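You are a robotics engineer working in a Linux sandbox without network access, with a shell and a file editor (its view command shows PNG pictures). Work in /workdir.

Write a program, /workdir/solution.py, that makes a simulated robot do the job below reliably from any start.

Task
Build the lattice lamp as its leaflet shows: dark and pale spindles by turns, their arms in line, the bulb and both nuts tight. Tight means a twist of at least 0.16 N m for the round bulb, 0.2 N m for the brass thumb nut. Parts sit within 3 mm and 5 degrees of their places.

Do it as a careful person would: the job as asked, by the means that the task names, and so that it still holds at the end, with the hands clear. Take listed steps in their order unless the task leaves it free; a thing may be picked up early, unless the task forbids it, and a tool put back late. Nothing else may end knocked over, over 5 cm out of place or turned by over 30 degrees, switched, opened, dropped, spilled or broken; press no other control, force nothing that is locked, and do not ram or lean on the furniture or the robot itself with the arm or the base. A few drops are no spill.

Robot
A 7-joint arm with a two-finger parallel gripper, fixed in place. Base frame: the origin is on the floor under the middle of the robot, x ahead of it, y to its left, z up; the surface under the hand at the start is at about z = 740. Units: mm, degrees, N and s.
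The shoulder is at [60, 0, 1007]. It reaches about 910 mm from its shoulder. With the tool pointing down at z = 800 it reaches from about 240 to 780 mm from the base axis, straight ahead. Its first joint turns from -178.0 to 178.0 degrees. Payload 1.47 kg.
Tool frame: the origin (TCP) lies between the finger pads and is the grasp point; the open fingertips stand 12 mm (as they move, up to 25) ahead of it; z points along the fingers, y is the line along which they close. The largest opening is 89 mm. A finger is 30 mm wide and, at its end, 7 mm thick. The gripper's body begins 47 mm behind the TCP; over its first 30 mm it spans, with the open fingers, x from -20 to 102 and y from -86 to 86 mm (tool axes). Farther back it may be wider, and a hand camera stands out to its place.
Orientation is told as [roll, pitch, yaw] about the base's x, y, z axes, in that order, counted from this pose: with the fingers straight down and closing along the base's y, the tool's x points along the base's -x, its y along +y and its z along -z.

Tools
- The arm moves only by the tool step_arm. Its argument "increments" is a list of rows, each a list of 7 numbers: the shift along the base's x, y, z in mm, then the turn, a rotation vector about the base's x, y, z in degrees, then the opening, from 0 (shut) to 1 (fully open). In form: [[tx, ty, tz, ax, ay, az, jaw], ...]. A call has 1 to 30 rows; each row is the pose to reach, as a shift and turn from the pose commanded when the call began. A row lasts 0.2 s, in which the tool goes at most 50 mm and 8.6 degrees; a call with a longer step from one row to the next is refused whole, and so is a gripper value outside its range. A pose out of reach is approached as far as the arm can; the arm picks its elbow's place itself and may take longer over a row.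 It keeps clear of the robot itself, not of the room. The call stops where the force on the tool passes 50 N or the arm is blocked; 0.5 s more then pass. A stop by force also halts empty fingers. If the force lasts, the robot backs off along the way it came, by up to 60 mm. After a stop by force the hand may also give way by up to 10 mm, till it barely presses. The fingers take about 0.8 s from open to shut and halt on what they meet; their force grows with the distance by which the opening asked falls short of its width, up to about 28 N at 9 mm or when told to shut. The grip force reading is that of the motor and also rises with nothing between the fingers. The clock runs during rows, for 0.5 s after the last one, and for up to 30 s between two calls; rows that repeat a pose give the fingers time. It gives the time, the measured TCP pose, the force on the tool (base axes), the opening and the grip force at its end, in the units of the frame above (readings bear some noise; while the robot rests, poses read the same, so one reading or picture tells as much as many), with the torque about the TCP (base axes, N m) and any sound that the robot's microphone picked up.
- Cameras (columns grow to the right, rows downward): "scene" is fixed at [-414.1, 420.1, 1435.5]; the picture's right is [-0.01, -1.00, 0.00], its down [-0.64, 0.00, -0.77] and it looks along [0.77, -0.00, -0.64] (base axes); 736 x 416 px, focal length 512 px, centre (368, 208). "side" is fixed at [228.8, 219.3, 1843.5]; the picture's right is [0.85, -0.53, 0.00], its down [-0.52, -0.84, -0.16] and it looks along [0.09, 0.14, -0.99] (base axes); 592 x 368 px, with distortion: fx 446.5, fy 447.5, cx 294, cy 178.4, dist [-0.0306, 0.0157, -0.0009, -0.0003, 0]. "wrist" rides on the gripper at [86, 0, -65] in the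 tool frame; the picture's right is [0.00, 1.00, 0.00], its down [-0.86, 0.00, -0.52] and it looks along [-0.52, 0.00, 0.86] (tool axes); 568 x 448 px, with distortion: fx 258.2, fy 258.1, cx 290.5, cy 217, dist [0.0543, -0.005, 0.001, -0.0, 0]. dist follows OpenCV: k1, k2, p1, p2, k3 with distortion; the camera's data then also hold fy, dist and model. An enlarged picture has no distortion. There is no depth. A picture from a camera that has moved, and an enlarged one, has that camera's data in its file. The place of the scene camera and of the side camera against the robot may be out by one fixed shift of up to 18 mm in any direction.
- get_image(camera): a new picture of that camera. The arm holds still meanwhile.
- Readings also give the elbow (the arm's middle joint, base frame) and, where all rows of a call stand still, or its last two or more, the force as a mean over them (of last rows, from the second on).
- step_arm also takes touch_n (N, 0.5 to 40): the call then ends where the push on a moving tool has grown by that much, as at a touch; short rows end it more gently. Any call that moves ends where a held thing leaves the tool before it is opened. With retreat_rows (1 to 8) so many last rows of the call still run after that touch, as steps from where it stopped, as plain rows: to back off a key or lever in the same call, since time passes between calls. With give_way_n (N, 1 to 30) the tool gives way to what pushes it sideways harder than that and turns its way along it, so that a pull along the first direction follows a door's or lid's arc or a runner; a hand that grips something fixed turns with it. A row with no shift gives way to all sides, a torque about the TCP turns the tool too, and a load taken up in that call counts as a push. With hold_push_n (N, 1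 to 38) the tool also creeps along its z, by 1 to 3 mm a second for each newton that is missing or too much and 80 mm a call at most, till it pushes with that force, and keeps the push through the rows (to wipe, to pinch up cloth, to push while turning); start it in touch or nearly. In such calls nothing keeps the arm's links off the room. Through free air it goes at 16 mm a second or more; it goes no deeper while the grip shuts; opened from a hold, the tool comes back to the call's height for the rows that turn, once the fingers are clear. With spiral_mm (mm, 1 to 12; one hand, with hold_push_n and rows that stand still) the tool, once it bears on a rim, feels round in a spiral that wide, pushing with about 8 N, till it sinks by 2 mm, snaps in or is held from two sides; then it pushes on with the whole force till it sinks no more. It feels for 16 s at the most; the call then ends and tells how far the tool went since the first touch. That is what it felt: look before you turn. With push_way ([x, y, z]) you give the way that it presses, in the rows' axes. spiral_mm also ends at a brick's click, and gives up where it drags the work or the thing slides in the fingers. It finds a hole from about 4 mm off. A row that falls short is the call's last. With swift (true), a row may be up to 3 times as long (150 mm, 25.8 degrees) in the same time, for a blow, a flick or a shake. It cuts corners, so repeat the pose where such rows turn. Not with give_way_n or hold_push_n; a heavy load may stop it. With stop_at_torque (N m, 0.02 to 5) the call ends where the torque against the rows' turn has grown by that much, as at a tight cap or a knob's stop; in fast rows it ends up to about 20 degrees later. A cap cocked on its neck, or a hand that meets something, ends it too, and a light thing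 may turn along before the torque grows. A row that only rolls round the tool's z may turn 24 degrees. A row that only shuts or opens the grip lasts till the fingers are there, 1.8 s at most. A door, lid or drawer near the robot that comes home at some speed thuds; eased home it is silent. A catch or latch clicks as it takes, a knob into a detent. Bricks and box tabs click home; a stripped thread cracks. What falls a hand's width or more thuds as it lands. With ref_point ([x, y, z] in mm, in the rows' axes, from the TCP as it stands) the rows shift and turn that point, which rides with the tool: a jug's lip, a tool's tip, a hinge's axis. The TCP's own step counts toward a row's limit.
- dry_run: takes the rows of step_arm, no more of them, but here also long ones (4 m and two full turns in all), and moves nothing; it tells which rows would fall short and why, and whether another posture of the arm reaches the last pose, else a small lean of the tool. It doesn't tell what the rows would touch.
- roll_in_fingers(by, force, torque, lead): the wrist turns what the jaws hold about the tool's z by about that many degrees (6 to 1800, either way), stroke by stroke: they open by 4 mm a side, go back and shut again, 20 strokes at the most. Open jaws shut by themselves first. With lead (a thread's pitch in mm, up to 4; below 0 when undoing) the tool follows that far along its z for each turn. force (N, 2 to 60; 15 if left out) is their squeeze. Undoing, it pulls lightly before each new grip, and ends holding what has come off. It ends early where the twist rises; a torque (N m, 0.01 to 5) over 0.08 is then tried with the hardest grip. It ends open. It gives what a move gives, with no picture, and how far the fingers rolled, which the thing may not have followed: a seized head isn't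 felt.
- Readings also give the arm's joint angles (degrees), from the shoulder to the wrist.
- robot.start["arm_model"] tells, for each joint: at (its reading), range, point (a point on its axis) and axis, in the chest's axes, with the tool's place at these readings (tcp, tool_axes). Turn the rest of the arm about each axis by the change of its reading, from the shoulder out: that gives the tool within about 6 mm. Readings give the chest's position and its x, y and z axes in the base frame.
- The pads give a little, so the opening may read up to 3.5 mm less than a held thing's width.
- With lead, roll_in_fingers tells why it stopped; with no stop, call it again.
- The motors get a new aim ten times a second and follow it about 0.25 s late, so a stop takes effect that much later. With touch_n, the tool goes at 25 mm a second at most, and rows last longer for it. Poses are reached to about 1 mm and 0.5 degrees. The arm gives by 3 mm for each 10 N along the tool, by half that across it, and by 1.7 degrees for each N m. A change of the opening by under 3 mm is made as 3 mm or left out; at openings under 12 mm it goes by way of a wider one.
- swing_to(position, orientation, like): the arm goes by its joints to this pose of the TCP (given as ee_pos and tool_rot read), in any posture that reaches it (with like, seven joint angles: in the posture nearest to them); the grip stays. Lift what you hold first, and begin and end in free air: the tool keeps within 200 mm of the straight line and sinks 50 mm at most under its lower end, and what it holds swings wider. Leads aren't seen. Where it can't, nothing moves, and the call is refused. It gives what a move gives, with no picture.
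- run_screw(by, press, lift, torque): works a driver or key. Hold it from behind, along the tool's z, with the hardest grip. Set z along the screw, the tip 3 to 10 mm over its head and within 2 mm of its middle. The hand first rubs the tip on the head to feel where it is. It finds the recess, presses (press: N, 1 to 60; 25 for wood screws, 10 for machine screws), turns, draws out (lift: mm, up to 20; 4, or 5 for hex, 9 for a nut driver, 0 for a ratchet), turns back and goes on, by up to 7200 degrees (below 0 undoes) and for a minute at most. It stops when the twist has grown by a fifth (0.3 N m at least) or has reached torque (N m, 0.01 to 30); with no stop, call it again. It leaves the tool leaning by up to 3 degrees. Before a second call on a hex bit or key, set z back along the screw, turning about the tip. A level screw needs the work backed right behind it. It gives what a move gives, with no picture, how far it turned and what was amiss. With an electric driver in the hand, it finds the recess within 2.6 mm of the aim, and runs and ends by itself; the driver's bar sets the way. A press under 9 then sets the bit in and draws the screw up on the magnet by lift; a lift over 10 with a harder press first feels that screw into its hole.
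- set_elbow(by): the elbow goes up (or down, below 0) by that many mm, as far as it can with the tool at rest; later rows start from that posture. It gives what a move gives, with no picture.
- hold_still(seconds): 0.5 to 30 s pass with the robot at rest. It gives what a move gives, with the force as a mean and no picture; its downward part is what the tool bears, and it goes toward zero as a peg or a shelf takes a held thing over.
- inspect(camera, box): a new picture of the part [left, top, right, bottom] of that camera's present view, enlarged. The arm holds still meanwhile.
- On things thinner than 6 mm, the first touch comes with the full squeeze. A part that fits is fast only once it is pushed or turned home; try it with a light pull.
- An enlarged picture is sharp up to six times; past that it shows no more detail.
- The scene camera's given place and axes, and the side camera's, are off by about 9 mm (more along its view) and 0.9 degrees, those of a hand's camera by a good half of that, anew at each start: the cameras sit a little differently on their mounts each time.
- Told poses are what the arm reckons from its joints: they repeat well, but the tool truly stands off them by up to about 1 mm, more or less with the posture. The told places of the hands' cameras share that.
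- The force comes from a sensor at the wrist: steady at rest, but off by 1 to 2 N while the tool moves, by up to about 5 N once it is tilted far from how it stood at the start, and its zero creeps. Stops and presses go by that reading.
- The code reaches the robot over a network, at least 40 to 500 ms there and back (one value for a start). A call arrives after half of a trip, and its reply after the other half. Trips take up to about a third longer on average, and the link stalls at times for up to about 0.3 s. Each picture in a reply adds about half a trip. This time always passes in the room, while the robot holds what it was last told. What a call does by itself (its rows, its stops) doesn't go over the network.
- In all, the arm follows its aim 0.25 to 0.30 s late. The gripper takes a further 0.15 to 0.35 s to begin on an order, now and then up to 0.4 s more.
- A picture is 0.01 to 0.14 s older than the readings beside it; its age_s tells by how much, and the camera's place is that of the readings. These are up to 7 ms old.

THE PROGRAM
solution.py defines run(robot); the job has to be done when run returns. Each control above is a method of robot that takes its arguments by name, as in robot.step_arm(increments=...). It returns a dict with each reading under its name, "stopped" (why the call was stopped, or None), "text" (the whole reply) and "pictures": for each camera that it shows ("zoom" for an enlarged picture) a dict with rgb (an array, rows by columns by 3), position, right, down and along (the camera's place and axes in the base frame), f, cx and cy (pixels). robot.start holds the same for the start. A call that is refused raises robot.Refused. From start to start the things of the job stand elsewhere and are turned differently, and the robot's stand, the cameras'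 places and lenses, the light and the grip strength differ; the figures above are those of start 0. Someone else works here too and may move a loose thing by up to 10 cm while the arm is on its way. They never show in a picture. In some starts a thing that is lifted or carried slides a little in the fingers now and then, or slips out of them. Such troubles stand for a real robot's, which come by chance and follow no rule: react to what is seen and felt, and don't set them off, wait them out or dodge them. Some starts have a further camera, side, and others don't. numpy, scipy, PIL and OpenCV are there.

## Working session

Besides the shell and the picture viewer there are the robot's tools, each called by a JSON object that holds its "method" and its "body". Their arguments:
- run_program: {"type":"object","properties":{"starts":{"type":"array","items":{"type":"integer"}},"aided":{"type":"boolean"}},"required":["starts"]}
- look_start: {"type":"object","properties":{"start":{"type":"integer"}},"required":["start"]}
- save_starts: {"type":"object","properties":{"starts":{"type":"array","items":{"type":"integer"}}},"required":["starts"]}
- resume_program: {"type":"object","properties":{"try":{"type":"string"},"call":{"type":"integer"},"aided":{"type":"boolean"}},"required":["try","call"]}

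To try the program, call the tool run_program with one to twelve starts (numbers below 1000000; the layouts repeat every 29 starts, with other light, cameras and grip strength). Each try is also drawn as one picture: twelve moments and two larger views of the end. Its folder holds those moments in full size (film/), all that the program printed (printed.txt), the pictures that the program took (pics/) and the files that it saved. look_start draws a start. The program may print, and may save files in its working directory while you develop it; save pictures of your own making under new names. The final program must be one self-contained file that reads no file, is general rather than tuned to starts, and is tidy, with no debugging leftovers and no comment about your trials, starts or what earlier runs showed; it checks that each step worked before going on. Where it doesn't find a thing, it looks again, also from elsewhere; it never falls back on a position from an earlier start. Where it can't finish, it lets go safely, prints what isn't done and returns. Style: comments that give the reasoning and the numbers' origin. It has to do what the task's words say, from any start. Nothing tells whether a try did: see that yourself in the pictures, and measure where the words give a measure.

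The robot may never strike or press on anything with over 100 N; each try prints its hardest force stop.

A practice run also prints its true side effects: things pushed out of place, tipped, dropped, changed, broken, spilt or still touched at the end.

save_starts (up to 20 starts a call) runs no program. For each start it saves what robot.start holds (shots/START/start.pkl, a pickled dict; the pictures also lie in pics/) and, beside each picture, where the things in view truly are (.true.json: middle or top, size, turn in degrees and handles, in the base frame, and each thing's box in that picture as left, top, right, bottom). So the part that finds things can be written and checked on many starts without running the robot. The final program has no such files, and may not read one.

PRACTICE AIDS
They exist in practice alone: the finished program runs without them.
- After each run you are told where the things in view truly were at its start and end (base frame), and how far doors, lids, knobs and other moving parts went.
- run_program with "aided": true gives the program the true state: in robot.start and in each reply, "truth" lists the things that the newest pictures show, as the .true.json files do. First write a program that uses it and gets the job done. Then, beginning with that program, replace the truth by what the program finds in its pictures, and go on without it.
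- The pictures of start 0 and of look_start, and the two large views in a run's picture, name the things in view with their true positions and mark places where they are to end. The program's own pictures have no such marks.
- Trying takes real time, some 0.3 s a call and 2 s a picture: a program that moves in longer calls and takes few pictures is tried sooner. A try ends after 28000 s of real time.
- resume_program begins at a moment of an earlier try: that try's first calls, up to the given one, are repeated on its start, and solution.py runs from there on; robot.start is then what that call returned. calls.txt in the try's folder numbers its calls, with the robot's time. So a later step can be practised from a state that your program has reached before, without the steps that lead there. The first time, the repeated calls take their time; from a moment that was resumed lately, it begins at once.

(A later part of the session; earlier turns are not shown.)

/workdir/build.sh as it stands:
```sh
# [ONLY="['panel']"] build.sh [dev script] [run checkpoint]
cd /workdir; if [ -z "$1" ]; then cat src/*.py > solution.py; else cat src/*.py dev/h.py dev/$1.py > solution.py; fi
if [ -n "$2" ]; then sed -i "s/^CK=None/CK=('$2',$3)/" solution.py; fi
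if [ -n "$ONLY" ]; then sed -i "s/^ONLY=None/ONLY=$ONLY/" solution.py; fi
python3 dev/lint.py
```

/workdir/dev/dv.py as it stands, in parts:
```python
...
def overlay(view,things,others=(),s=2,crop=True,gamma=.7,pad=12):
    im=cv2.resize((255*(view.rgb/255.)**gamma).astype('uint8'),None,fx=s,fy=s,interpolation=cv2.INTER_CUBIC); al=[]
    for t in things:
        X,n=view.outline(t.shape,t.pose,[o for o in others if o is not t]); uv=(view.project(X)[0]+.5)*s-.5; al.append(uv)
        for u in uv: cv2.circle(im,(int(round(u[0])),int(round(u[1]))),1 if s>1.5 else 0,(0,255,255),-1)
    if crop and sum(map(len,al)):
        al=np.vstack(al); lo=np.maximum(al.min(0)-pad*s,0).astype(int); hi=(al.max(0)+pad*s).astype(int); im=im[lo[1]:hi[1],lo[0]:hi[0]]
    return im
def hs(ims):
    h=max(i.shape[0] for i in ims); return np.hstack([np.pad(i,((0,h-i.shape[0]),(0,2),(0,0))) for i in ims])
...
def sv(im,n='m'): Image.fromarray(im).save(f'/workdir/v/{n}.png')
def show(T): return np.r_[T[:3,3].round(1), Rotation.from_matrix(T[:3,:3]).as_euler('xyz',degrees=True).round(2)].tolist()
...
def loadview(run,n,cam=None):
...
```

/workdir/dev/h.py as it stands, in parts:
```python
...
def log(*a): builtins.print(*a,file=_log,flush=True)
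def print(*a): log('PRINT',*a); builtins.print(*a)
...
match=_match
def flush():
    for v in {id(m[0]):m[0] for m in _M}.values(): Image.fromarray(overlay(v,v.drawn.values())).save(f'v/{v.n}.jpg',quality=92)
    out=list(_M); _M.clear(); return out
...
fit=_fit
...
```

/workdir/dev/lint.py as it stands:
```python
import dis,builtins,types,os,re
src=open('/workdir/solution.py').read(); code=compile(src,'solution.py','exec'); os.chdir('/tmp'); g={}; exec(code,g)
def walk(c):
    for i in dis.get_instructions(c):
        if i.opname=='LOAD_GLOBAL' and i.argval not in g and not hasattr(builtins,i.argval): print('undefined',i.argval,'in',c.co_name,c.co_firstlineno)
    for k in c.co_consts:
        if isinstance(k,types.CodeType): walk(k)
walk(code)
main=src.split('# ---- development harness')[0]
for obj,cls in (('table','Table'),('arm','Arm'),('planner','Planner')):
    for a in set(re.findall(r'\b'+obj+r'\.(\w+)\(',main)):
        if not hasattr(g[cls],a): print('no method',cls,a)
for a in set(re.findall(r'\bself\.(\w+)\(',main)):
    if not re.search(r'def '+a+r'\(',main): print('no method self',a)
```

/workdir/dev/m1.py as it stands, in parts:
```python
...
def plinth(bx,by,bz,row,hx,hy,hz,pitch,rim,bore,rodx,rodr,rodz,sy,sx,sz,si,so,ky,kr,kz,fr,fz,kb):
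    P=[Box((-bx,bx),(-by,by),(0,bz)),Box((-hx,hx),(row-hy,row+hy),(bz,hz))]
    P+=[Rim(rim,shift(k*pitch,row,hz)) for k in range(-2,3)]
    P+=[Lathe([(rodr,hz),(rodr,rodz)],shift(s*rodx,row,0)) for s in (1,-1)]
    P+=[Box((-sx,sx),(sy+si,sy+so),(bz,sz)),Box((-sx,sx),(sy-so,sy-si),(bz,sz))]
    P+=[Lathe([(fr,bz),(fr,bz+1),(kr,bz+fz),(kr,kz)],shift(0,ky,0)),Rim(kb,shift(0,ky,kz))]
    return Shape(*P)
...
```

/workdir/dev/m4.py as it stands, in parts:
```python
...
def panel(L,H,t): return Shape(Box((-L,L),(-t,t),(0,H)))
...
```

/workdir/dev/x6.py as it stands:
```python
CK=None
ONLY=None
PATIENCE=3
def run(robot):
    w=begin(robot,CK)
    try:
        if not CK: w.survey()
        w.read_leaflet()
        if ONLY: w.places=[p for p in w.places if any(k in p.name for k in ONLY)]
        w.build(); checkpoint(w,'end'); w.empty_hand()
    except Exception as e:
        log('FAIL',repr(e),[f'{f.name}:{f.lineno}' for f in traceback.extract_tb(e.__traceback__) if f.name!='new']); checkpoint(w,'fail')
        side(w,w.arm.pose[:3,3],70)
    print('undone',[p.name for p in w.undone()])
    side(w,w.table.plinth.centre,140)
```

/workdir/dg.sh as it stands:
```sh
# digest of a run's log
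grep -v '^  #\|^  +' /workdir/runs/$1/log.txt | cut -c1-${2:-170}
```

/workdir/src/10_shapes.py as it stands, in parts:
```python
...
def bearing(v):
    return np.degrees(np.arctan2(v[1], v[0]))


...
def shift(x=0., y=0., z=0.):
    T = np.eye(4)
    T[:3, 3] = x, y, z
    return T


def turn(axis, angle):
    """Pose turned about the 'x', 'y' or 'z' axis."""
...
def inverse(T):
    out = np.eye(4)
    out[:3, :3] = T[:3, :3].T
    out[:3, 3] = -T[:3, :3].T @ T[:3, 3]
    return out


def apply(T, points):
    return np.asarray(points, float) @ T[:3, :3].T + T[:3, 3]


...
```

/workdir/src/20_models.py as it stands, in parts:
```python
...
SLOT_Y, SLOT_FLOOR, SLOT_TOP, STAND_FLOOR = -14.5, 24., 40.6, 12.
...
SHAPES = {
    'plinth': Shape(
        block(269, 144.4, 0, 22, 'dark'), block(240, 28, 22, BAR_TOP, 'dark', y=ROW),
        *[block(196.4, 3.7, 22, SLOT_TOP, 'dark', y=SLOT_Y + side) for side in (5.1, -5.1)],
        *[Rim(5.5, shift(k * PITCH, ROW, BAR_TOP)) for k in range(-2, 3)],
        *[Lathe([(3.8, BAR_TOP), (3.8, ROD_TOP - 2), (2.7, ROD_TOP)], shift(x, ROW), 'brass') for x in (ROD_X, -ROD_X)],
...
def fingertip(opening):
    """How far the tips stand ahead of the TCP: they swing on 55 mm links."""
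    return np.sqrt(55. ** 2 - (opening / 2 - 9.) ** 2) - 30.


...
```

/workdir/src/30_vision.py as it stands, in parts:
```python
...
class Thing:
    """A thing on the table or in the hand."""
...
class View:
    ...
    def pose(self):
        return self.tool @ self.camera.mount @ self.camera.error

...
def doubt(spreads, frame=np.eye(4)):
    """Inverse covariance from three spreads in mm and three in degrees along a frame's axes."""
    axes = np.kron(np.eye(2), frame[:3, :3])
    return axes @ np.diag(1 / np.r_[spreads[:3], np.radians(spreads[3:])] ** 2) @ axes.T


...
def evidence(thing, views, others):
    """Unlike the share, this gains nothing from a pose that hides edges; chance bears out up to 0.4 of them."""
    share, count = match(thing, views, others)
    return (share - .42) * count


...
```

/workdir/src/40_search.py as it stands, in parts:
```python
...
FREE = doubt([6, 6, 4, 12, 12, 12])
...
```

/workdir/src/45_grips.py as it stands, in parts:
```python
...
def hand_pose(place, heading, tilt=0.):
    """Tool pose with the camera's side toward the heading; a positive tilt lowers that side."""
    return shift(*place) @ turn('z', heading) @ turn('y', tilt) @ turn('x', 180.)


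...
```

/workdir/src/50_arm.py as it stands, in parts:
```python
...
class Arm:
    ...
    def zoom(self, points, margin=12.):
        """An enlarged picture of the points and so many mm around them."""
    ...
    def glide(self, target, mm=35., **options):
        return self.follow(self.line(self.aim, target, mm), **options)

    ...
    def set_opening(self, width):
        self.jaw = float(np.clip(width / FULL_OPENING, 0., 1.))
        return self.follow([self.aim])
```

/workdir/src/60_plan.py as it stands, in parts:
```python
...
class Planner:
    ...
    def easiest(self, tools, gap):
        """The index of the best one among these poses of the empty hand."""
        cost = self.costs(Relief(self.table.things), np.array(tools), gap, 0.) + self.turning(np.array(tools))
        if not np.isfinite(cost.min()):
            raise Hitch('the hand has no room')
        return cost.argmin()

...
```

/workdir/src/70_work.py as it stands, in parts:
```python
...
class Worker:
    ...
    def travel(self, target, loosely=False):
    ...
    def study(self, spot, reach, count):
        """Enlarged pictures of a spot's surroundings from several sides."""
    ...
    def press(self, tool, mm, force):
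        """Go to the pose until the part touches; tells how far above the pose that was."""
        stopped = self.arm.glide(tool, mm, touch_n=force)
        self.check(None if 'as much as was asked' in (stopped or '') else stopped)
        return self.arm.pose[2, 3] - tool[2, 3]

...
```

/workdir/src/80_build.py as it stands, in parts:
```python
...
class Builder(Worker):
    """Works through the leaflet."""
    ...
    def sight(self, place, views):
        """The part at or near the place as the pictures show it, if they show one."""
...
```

```bash
cd /workdir; bash dg.sh 024_start2 200; grep -E "touch_n': 3" -A2 runs/024_start2/log.txt | cut -c1-170
```

```text
refit plinth 0.67/1443 [0.5, 0.4, 0.4, -0.0, 0.0, 0.1]
PUSHED FLAT upper spindle 1
refit plinth 0.67/1446 [-0.1, 0.0, -0.4, -0.0, -0.0, 0.0]
arms -1.9(2.2) -1.5(1.8) 0.5(-0.2) 0.5(-0.3) 0.4(-0.1) -0.4(0.7) -0.3(0.6) 0.5(-0.2) -4.3(3.6) 0.0(0.3)
arms -1.3(1.6) -1.1(1.4) 0.2(0.1) 0.6(-0.3) 0.5(-0.2) 0.1(0.2) -0.3(0.6) 0.3(0.0) -0.9(0.2) 0.0(0.3)
CHECKPOINT 781 BUILD panel t 1833.2
confirm panel 0.79/883 [572.7, -270.6, 751.9, 3.1, -0.1, 94.2]
plan panel cost 0.8 tilt 0 final True take [586.4, -340.2, 913.5, 176.9, 0.1, -85.8] put [564.7, -59.1, 931.3, 177.0, 0.0, 0.7] 0.1s
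look 797 panel 0.80/293 [-0.5, -0.0, 0.0, -0.0, 0.2, -0.1] 
plan panel cost 0.7 tilt 0 final True take [586.4, -340.2, 913.5, 176.7, 0.1, -85.9] put [564.7, -59.1, 931.3, 177.0, 0.0, 0.7] 0.0s
take 801 0.85/530 [0.1, 0.0, -0.0, 0.0, -0.0, 0.1]  w 2.9
along panel 810 0.87/208 change in panel axes [0.3, -0.1, -0.1, -0.1, -0.1, 0.0]
refit plinth 0.74/374 [-1.0, -0.6, 0.0, -0.0, 0.0, -0.0]
sight panel [1.4, -0.1, 0.6, -3.6, 0.0, -0.0]
walked upright
sight panel [1.4, 0.5, 0.0, 3.6, 0.0, -0.1]
walked upright
sight panel [1.2, 0.4, 0.4, 1.5, 0.1, 0.1]
sight panel [1.2, 0.4, 0.4, 1.5, 0.1, 0.1]
judge 892 panel True 0.86/640 [1.3, -1.5, 0.4, 1.5, 0.1, 0.1] 
CHECKPOINT 892 end t 2039.4
PRINT undone []
  #762 4x[-0.1,11,0,0,0,0,0]{'touch_n': 3.0} -> [423.6,-136.1,906.3] F[0,0.7,0.5] T[-0.14,-0.03,-0.03] w0.0  
  #763 20x[-0.1,10,0,0,0,0,0]{'touch_n': 3.0} -> [424,-130.9,906.6] F[0.1,0.2,0.6] T[-0.18,-0.05,-0.05] w0.0 j[-39,1,5,127,26,72,43] stopped in row 17: TOUCH; the command
  #764 6x[-0.1,-16.7,-0.4,-0.1,-0,0,0] -> [423.5,-147.4,905.7] F[0,0.9,0.7] T[-0.19,-0.02,-0.02] w0.0  
PUSHED FLAT upper spindle 1
--
  #852 22x[0,0,-13,0,0,0,0.7]{'touch_n': 3.0} -> [565.4,-93.3,933.6] F[-0.7,0.9,1.9] T[-0.11,-0.07,-0.03] w64.1 j[-41,12,32,110,-7,60,-6] stopped in row 20: TOUCH; the co
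  #853 10x[0,-9.5,0,0,0,0,0.7] -> [565.6,-102.6,933.8] F[-1.1,0.7,2.8] T[-0.05,-0.05,-0.01] w64.1 j[-41,12,32,110,-7,60,-7] 
  #855 4x[0,0,6,0,0,0,0.7] -> [565.4,-102.5,939.3] F[-0.4,0.9,0.8] T[-0.14,-0.09,-0.04] w63.5  
--
  #875 22x[0,0,-13,0,0,0,0.7]{'touch_n': 3.0} -> [566.8,-111.3,933.6] F[-0.6,0.8,1.7] T[-0.08,-0.06,-0.02] w64.1 j[-35,12,24,109,-6,60,-9] stopped in row 20: TOUCH; the c
  #876 10x[-0.3,9.2,0,0,0,0,0.7] -> [566.2,-102.1,934] F[-0.4,0.7,0.8] T[-0.12,-0.09,-0.04] w63.5 j[-34,12,25,109,-5,60,-8] 
  #878 4x[0,0,6,0,0,0,0.7] -> [566.4,-102.4,939.4] F[-0.3,0.8,0.9] T[-0.13,-0.07,-0.04] w63.5  
```

View /workdir/runs/024_start2/film.png

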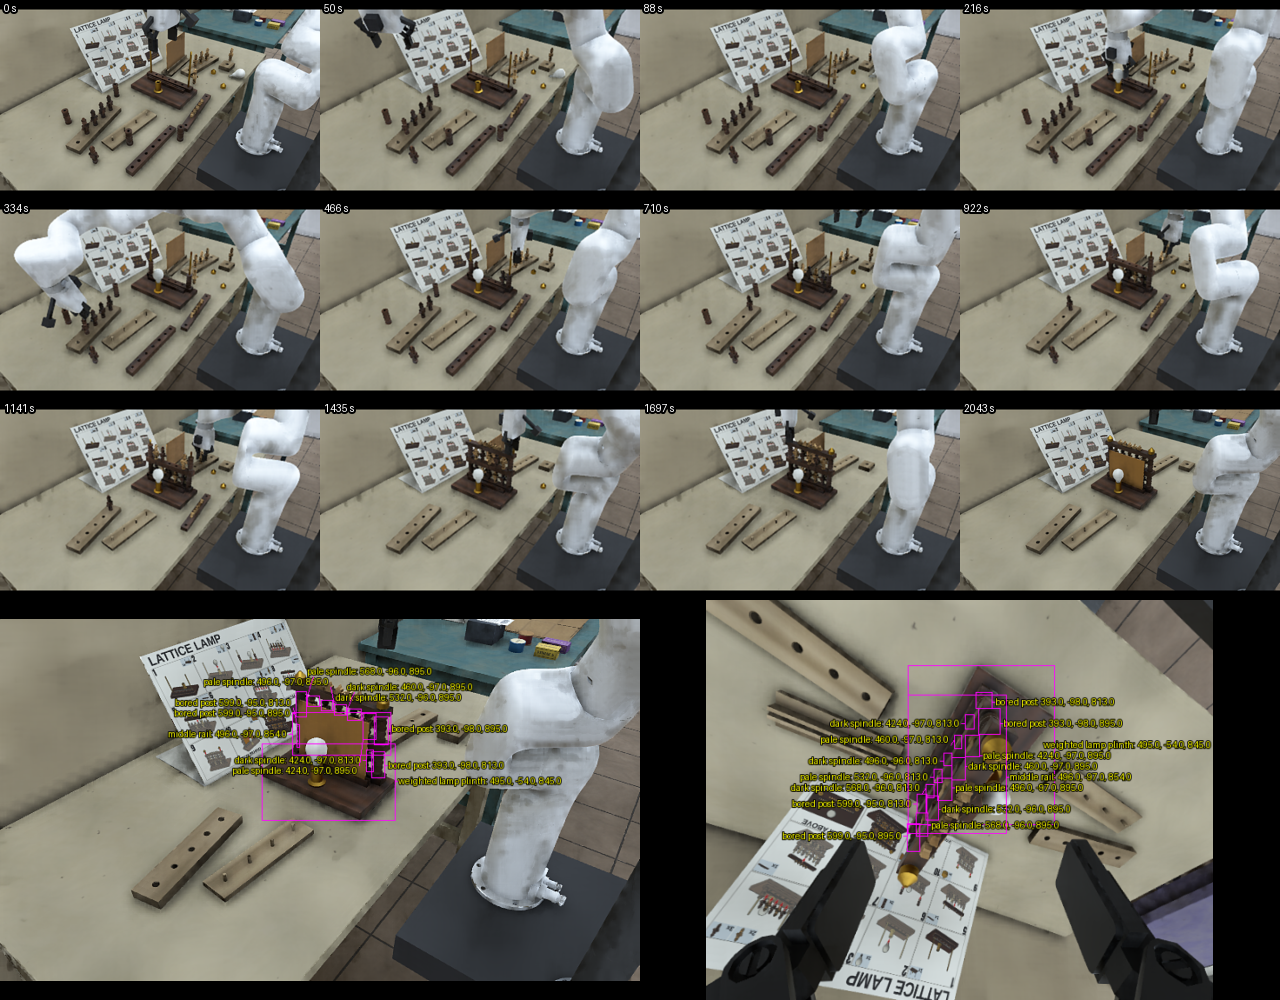

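```bash
cd /workdir && ls runs/024_start2/v | tr '\n' ' '; cat > dev/m30.py <<'E'
import sys; sys.path.insert(0,'/workdir/dev')
from dv import *
import os,re
ns=sorted(int(f[:-4]) for f in os.listdir('/workdir/runs/024_start2/v') if f.endswith('pkl'))[-3:]
V=[loadview('024_start2',n) for n in ns]; v=V[-1]; P=v.things[0].pose; O=[t for t in v.things if t.kind!='panel']
goal=P@shift(0,SLOT_Y,SLOT_FLOOR)
for lean in (-3.5,-1.7,-.8,0,.8,1.7,3.5):
    t=Thing('panel',goal@turn('x',lean)); fit(t,V,O,FREE,(2.,1.5,1.,.7,.4,.3)); print(lean,show(inverse(goal)@t.pose),np.round(match(t,V,O),3))
t=Thing('panel',goal@shift(1.2)); print([bearing(apply(inverse(P),v.pose[:3,3])).round() for v in V])
sv(hs([overlay(v,[t],O,s=1.6) for v in V]))
E
python3 dev/m30.py
```

```text
749.pkl 752.pkl 756.pkl 759.jpg 759.pkl 770.pkl 773.pkl 778.pkl 781.jpg 781.pkl 786.pkl 789.pkl 793.jpg 793.pkl 797.jpg 797.pkl 801.jpg 801.pkl 810.jpg 810.pkl 837.pkl 841.pkl 847.jpg 847.pkl 860.pkl 863.pkl 869.jpg 869.pkl 884.pkl 887.pkl 892.jpg 892.pkl 894s.jpg -3.5 [1.4, -1.3, 1.2, -3.66, -0.07, 0.12] [  0.26 796.  ]
-1.7 [0.5, -1.2, 0.8, -1.18, 0.73, 0.49] [  0.47 778.  ]
-0.8 [1.3, -1.2, 1.9, -0.73, 0.01, 0.38] [  0.49 776.  ]
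0 [1.4, -1.1, 2.4, 0.14, -0.53, 0.73] [  0.61 597.  ]
0.8 [1.2, 0.4, 0.5, 1.47, 0.1, 0.06] [  0.86 640.  ]
1.7 [1.2, 0.4, 0.4, 1.47, 0.09, 0.06] [  0.86 640.  ]
3.5 [0.8, 0.5, -2.8, 3.88, -0.28, 0.26] [  0.49 569.  ]
[np.float64(-5.0), np.float64(106.0), np.float64(-147.0)]
```

View /workdir/v/m.png

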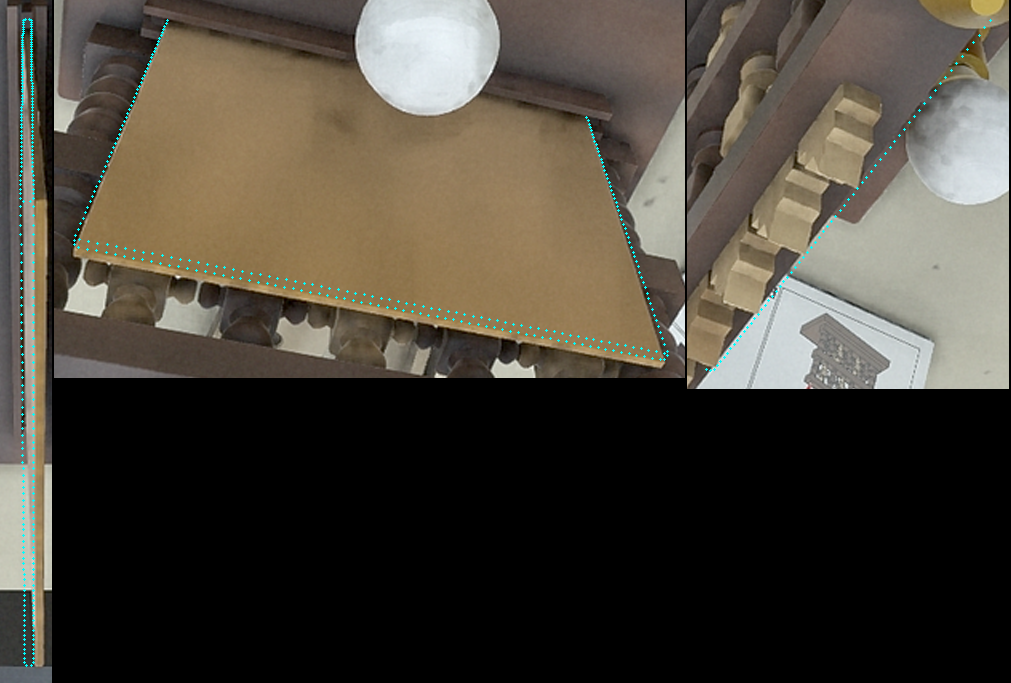

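```bash
cd /workdir && cat > dev/x10.py <<'E'
def edge(w,place,tag):
    goal=w.goal(place)[1]; v=w.arm.zoom(apply(goal,[[90,0,20],[90,0,149],[60,0,149]]),14.); O=[t for t in w.table.things if t.kind!='panel']
    T=[Thing('panel',goal@shift(w.px)@turn('x',l)) for l in (-3.5,-2.5,-1.5,-.7,0,.7,1.5,2.5,3.5)]
    for t in T: fit(t,[v],O,doubt([.3,.6,.3,1.,.05,.2],goal@shift(z=75)),(1.,.7,.4,.3))
    t=max(T,key=lambda t:evidence(t,[v],O)); s=match(t,[v],O); flush(); r=show(inverse(goal)@t.pose)
    return f'{tag} {v.n} f{r[1]} l{r[3]} ({s[0]:.2f}) F{(w.arm.force).round(1).tolist()}'
def walk(w,place,panel,to,force,off):
    arm,opening,height=w.arm,64.,149.5
    step=height*panel.pose[:3,2]*[1,1,0]; upright=shift(*panel.pose[:3,3])@turn('z',bearing(w.table.plinth.pose[:3,0])); back=upright[:3,1]
    tools=[shift(*step)@upright@hand_pose((x,-off-opening/2,height+fingertip(opening)),h) for x,h in ((70.,0.),(-70.,180.))]
    k=w.planner.easiest([shift(z=65.)@t for t in tools],opening); tool=tools[k]
    arm.set_opening(opening); w.travel(shift(z=65.)@tool); arm.glide(shift(z=9.)@tool,5.,touch_n=4.)
    out=[edge(w,place,'above')]
    z=w.press(shift(z=-4.)@tool,.6,force); out+=[edge(w,place,f'pressed z{z:.1f}')]
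    arm.glide(shift(*(-step+to*back))@arm.aim,1.); out+=[edge(w,place,'walked')]
    arm.glide(shift(z=6.)@arm.aim,1.5); out+=[edge(w,place,'lifted')]
    w.robot.hold_still(seconds=20); out+=[edge(w,place,'later')]
    log(f'WALK to {to} force {force} off {off} end {k}\n    '+'\n    '.join(out))
def right_panel(w,place):
    for to,force,off in [(0,3,2.5),(0,3,2.5),(0,6,4.),(0,6,4.),(0,3,4.),(0,3,4.)]:
        views=w.study(apply(w.goal(place)[1],SHAPES['panel'].centre),130.,3); panel=w.sight(place,views); w.px=(inverse(w.goal(place)[1])@panel.pose)[0,3]
        if panel.lean<1.2:
            walk(w,place,panel,9.,force,off)
            views=w.study(apply(w.goal(place)[1],SHAPES['panel'].centre),130.,3); panel=w.sight(place,views)
        walk(w,place,panel,to,force,off)
    return w.study(apply(w.goal(place)[1],SHAPES['panel'].centre),130.,3)
Builder.right_panel=right_panel
Builder.line_up_arms=lambda w:None
E
cat dev/x6.py >> dev/x10.py; ONLY="['panel']" bash build.sh x10
```

```text
(no output)
```

{"method": "run_program", "body": {"starts": [2,10]}}

```text
start 2: the program ran to its end; ended at 694 s after 343 calls; force stops 0; side effects: none; picture: runs/025_start2/film.png
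truly, at the start (base frame, mm): weighted lamp plinth middle [496.0, -54.0, 845.0], turned 0.0 degrees; dark spindle middle [438.0, 397.0, 780.0], turned -164.0 degrees; dark spindle middle [549.0, 336.0, 791.0], turned -79.0 degrees; dark spindle middle [558.0, 289.0, 791.0], turned -79.0 degrees; dark spindle middle [567.0, 242.0, 791.0], turned -79.0 degrees; dark spindle middle [576.0, 195.0, 791.0], turned -79.0 degrees; pale spindle middle [415.0, -189.0, 780.0], turned -147.0 degrees; pale spindle middle [477.0, -301.0, 791.0], turned -98.0 degrees; pale spindle middle [471.0, -349.0, 791.0], turned -98.0 degrees; pale spindle middle [464.0, -396.0, 791.0], turned -98.0 degrees; pale spindle middle [370.0, -495.0, 780.0], turned 82.0 degrees; bored post middle [275.0, 147.0, 771.0], turned -111.0 degrees; bored post middle [643.0, 97.0, 771.0], turned 136.0 degrees; bored post middle [406.0, 269.0, 771.0], turned 18.0 degrees; bored post middle [670.0, 332.0, 771.0], turned 90.0 degrees; middle rail middle [321.0, 244.0, 750.0], turned -90.0 degrees
truly, at the end (base frame, mm): weighted lamp plinth middle [496.0, -54.0, 845.0], turned 0.0 degrees; dark spindle middle [438.0, 397.0, 780.0], turned -164.0 degrees; dark spindle middle [549.0, 336.0, 791.0], turned -79.0 degrees; dark spindle middle [558.0, 289.0, 791.0], turned -79.0 degrees; dark spindle middle [567.0, 242.0, 791.0], turned -79.0 degrees; dark spindle middle [576.0, 195.0, 791.0], turned -79.0 degrees; pale spindle middle [415.0, -189.0, 780.0], turned -147.0 degrees; pale spindle middle [477.0, -301.0, 791.0], turned -98.0 degrees; pale spindle middle [471.0, -349.0, 791.0], turned -98.0 degrees; pale spindle middle [464.0, -396.0, 791.0], turned -98.0 degrees; pale spindle middle [370.0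, -495.0, 780.0], turned 82.0 degrees; bored post middle [275.0, 147.0, 771.0], turned -111.0 degrees; bored post middle [643.0, 97.0, 771.0], turned 136.0 degrees; bored post middle [406.0, 269.0, 771.0], turned 18.0 degrees; bored post middle [670.0, 332.0, 771.0], turned 90.0 degrees; middle rail middle [321.0, 244.0, 750.0], turned -90.0 degrees
undone []

start 10: the program ran to its end; ended at 722 s after 365 calls; force stops 0; side effects: none; picture: runs/025_start10/film.png
truly, at the start (base frame, mm): weighted lamp plinth middle [583.0, 282.0, 845.0], turned -137.0 degrees; dark spindle middle [376.0, 677.0, 780.0], turned 132.0 degrees; dark spindle middle [438.0, 619.0, 780.0], turned 174.0 degrees; dark spindle middle [397.0, 523.0, 791.0], turned -52.0 degrees; dark spindle middle [426.0, 485.0, 791.0], turned -52.0 degrees; dark spindle middle [489.0, 537.0, 780.0], turned -5.0 degrees; pale spindle middle [734.0, 95.0, 791.0], turned -50.0 degrees; pale spindle middle [670.0, 32.0, 780.0], turned 107.0 degrees; pale spindle middle [661.0, -22.0, 780.0], turned -27.0 degrees; pale spindle middle [827.0, -14.0, 791.0], turned -50.0 degrees; pale spindle middle [858.0, -51.0, 791.0], turned -50.0 degrees; bored post middle [232.0, 646.0, 771.0], turned 76.0 degrees; bored post middle [173.0, 532.0, 783.0], turned 122.0 degrees; bored post middle [289.0, 204.0, 771.0], turned 88.0 degrees; bored post middle [407.0, 308.0, 771.0], turned -65.0 degrees; middle rail middle [174.0, 424.0, 750.0], turned 139.0 degrees
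truly, at the end (base frame, mm): weighted lamp plinth middle [583.0, 282.0, 845.0], turned -137.0 degrees; dark spindle middle [376.0, 677.0, 780.0], turned 132.0 degrees; dark spindle middle [438.0, 619.0, 780.0], turned 174.0 degrees; dark spindle middle [397.0, 523.0, 791.0], turned -52.0 degrees; dark spindle middle [426.0, 485.0, 791.0], turned -52.0 degrees; dark spindle middle [489.0, 537.0, 780.0], turned -5.0 degrees; pale spindle middle [734.0, 95.0, 791.0], turned -50.0 degrees; pale spindle middle [670.0, 32.0, 780.0], turned 107.0 degrees; pale spindle middle [661.0, -22.0, 780.0], turned -27.0 degrees; pale spindle middle [827.0, -14.0, 791.0], turned -50.0 degrees; pale spindle middle [858.0, -51.0, 791.0], turned -50.0 degrees; bored post middle [232.0, 646.0, 771.0], turned 76.0 degrees; bored post middle [173.0, 532.0, 783.0], turned 122.0 degrees; bored post middle [289.0, 204.0, 771.0], turned 88.0 degrees; bored post middle [407.0, 308.0, 771.0], turned -65.0 degrees; middle rail middle [174.0, 424.0, 750.0], turned 139.0 degrees
undone []
```

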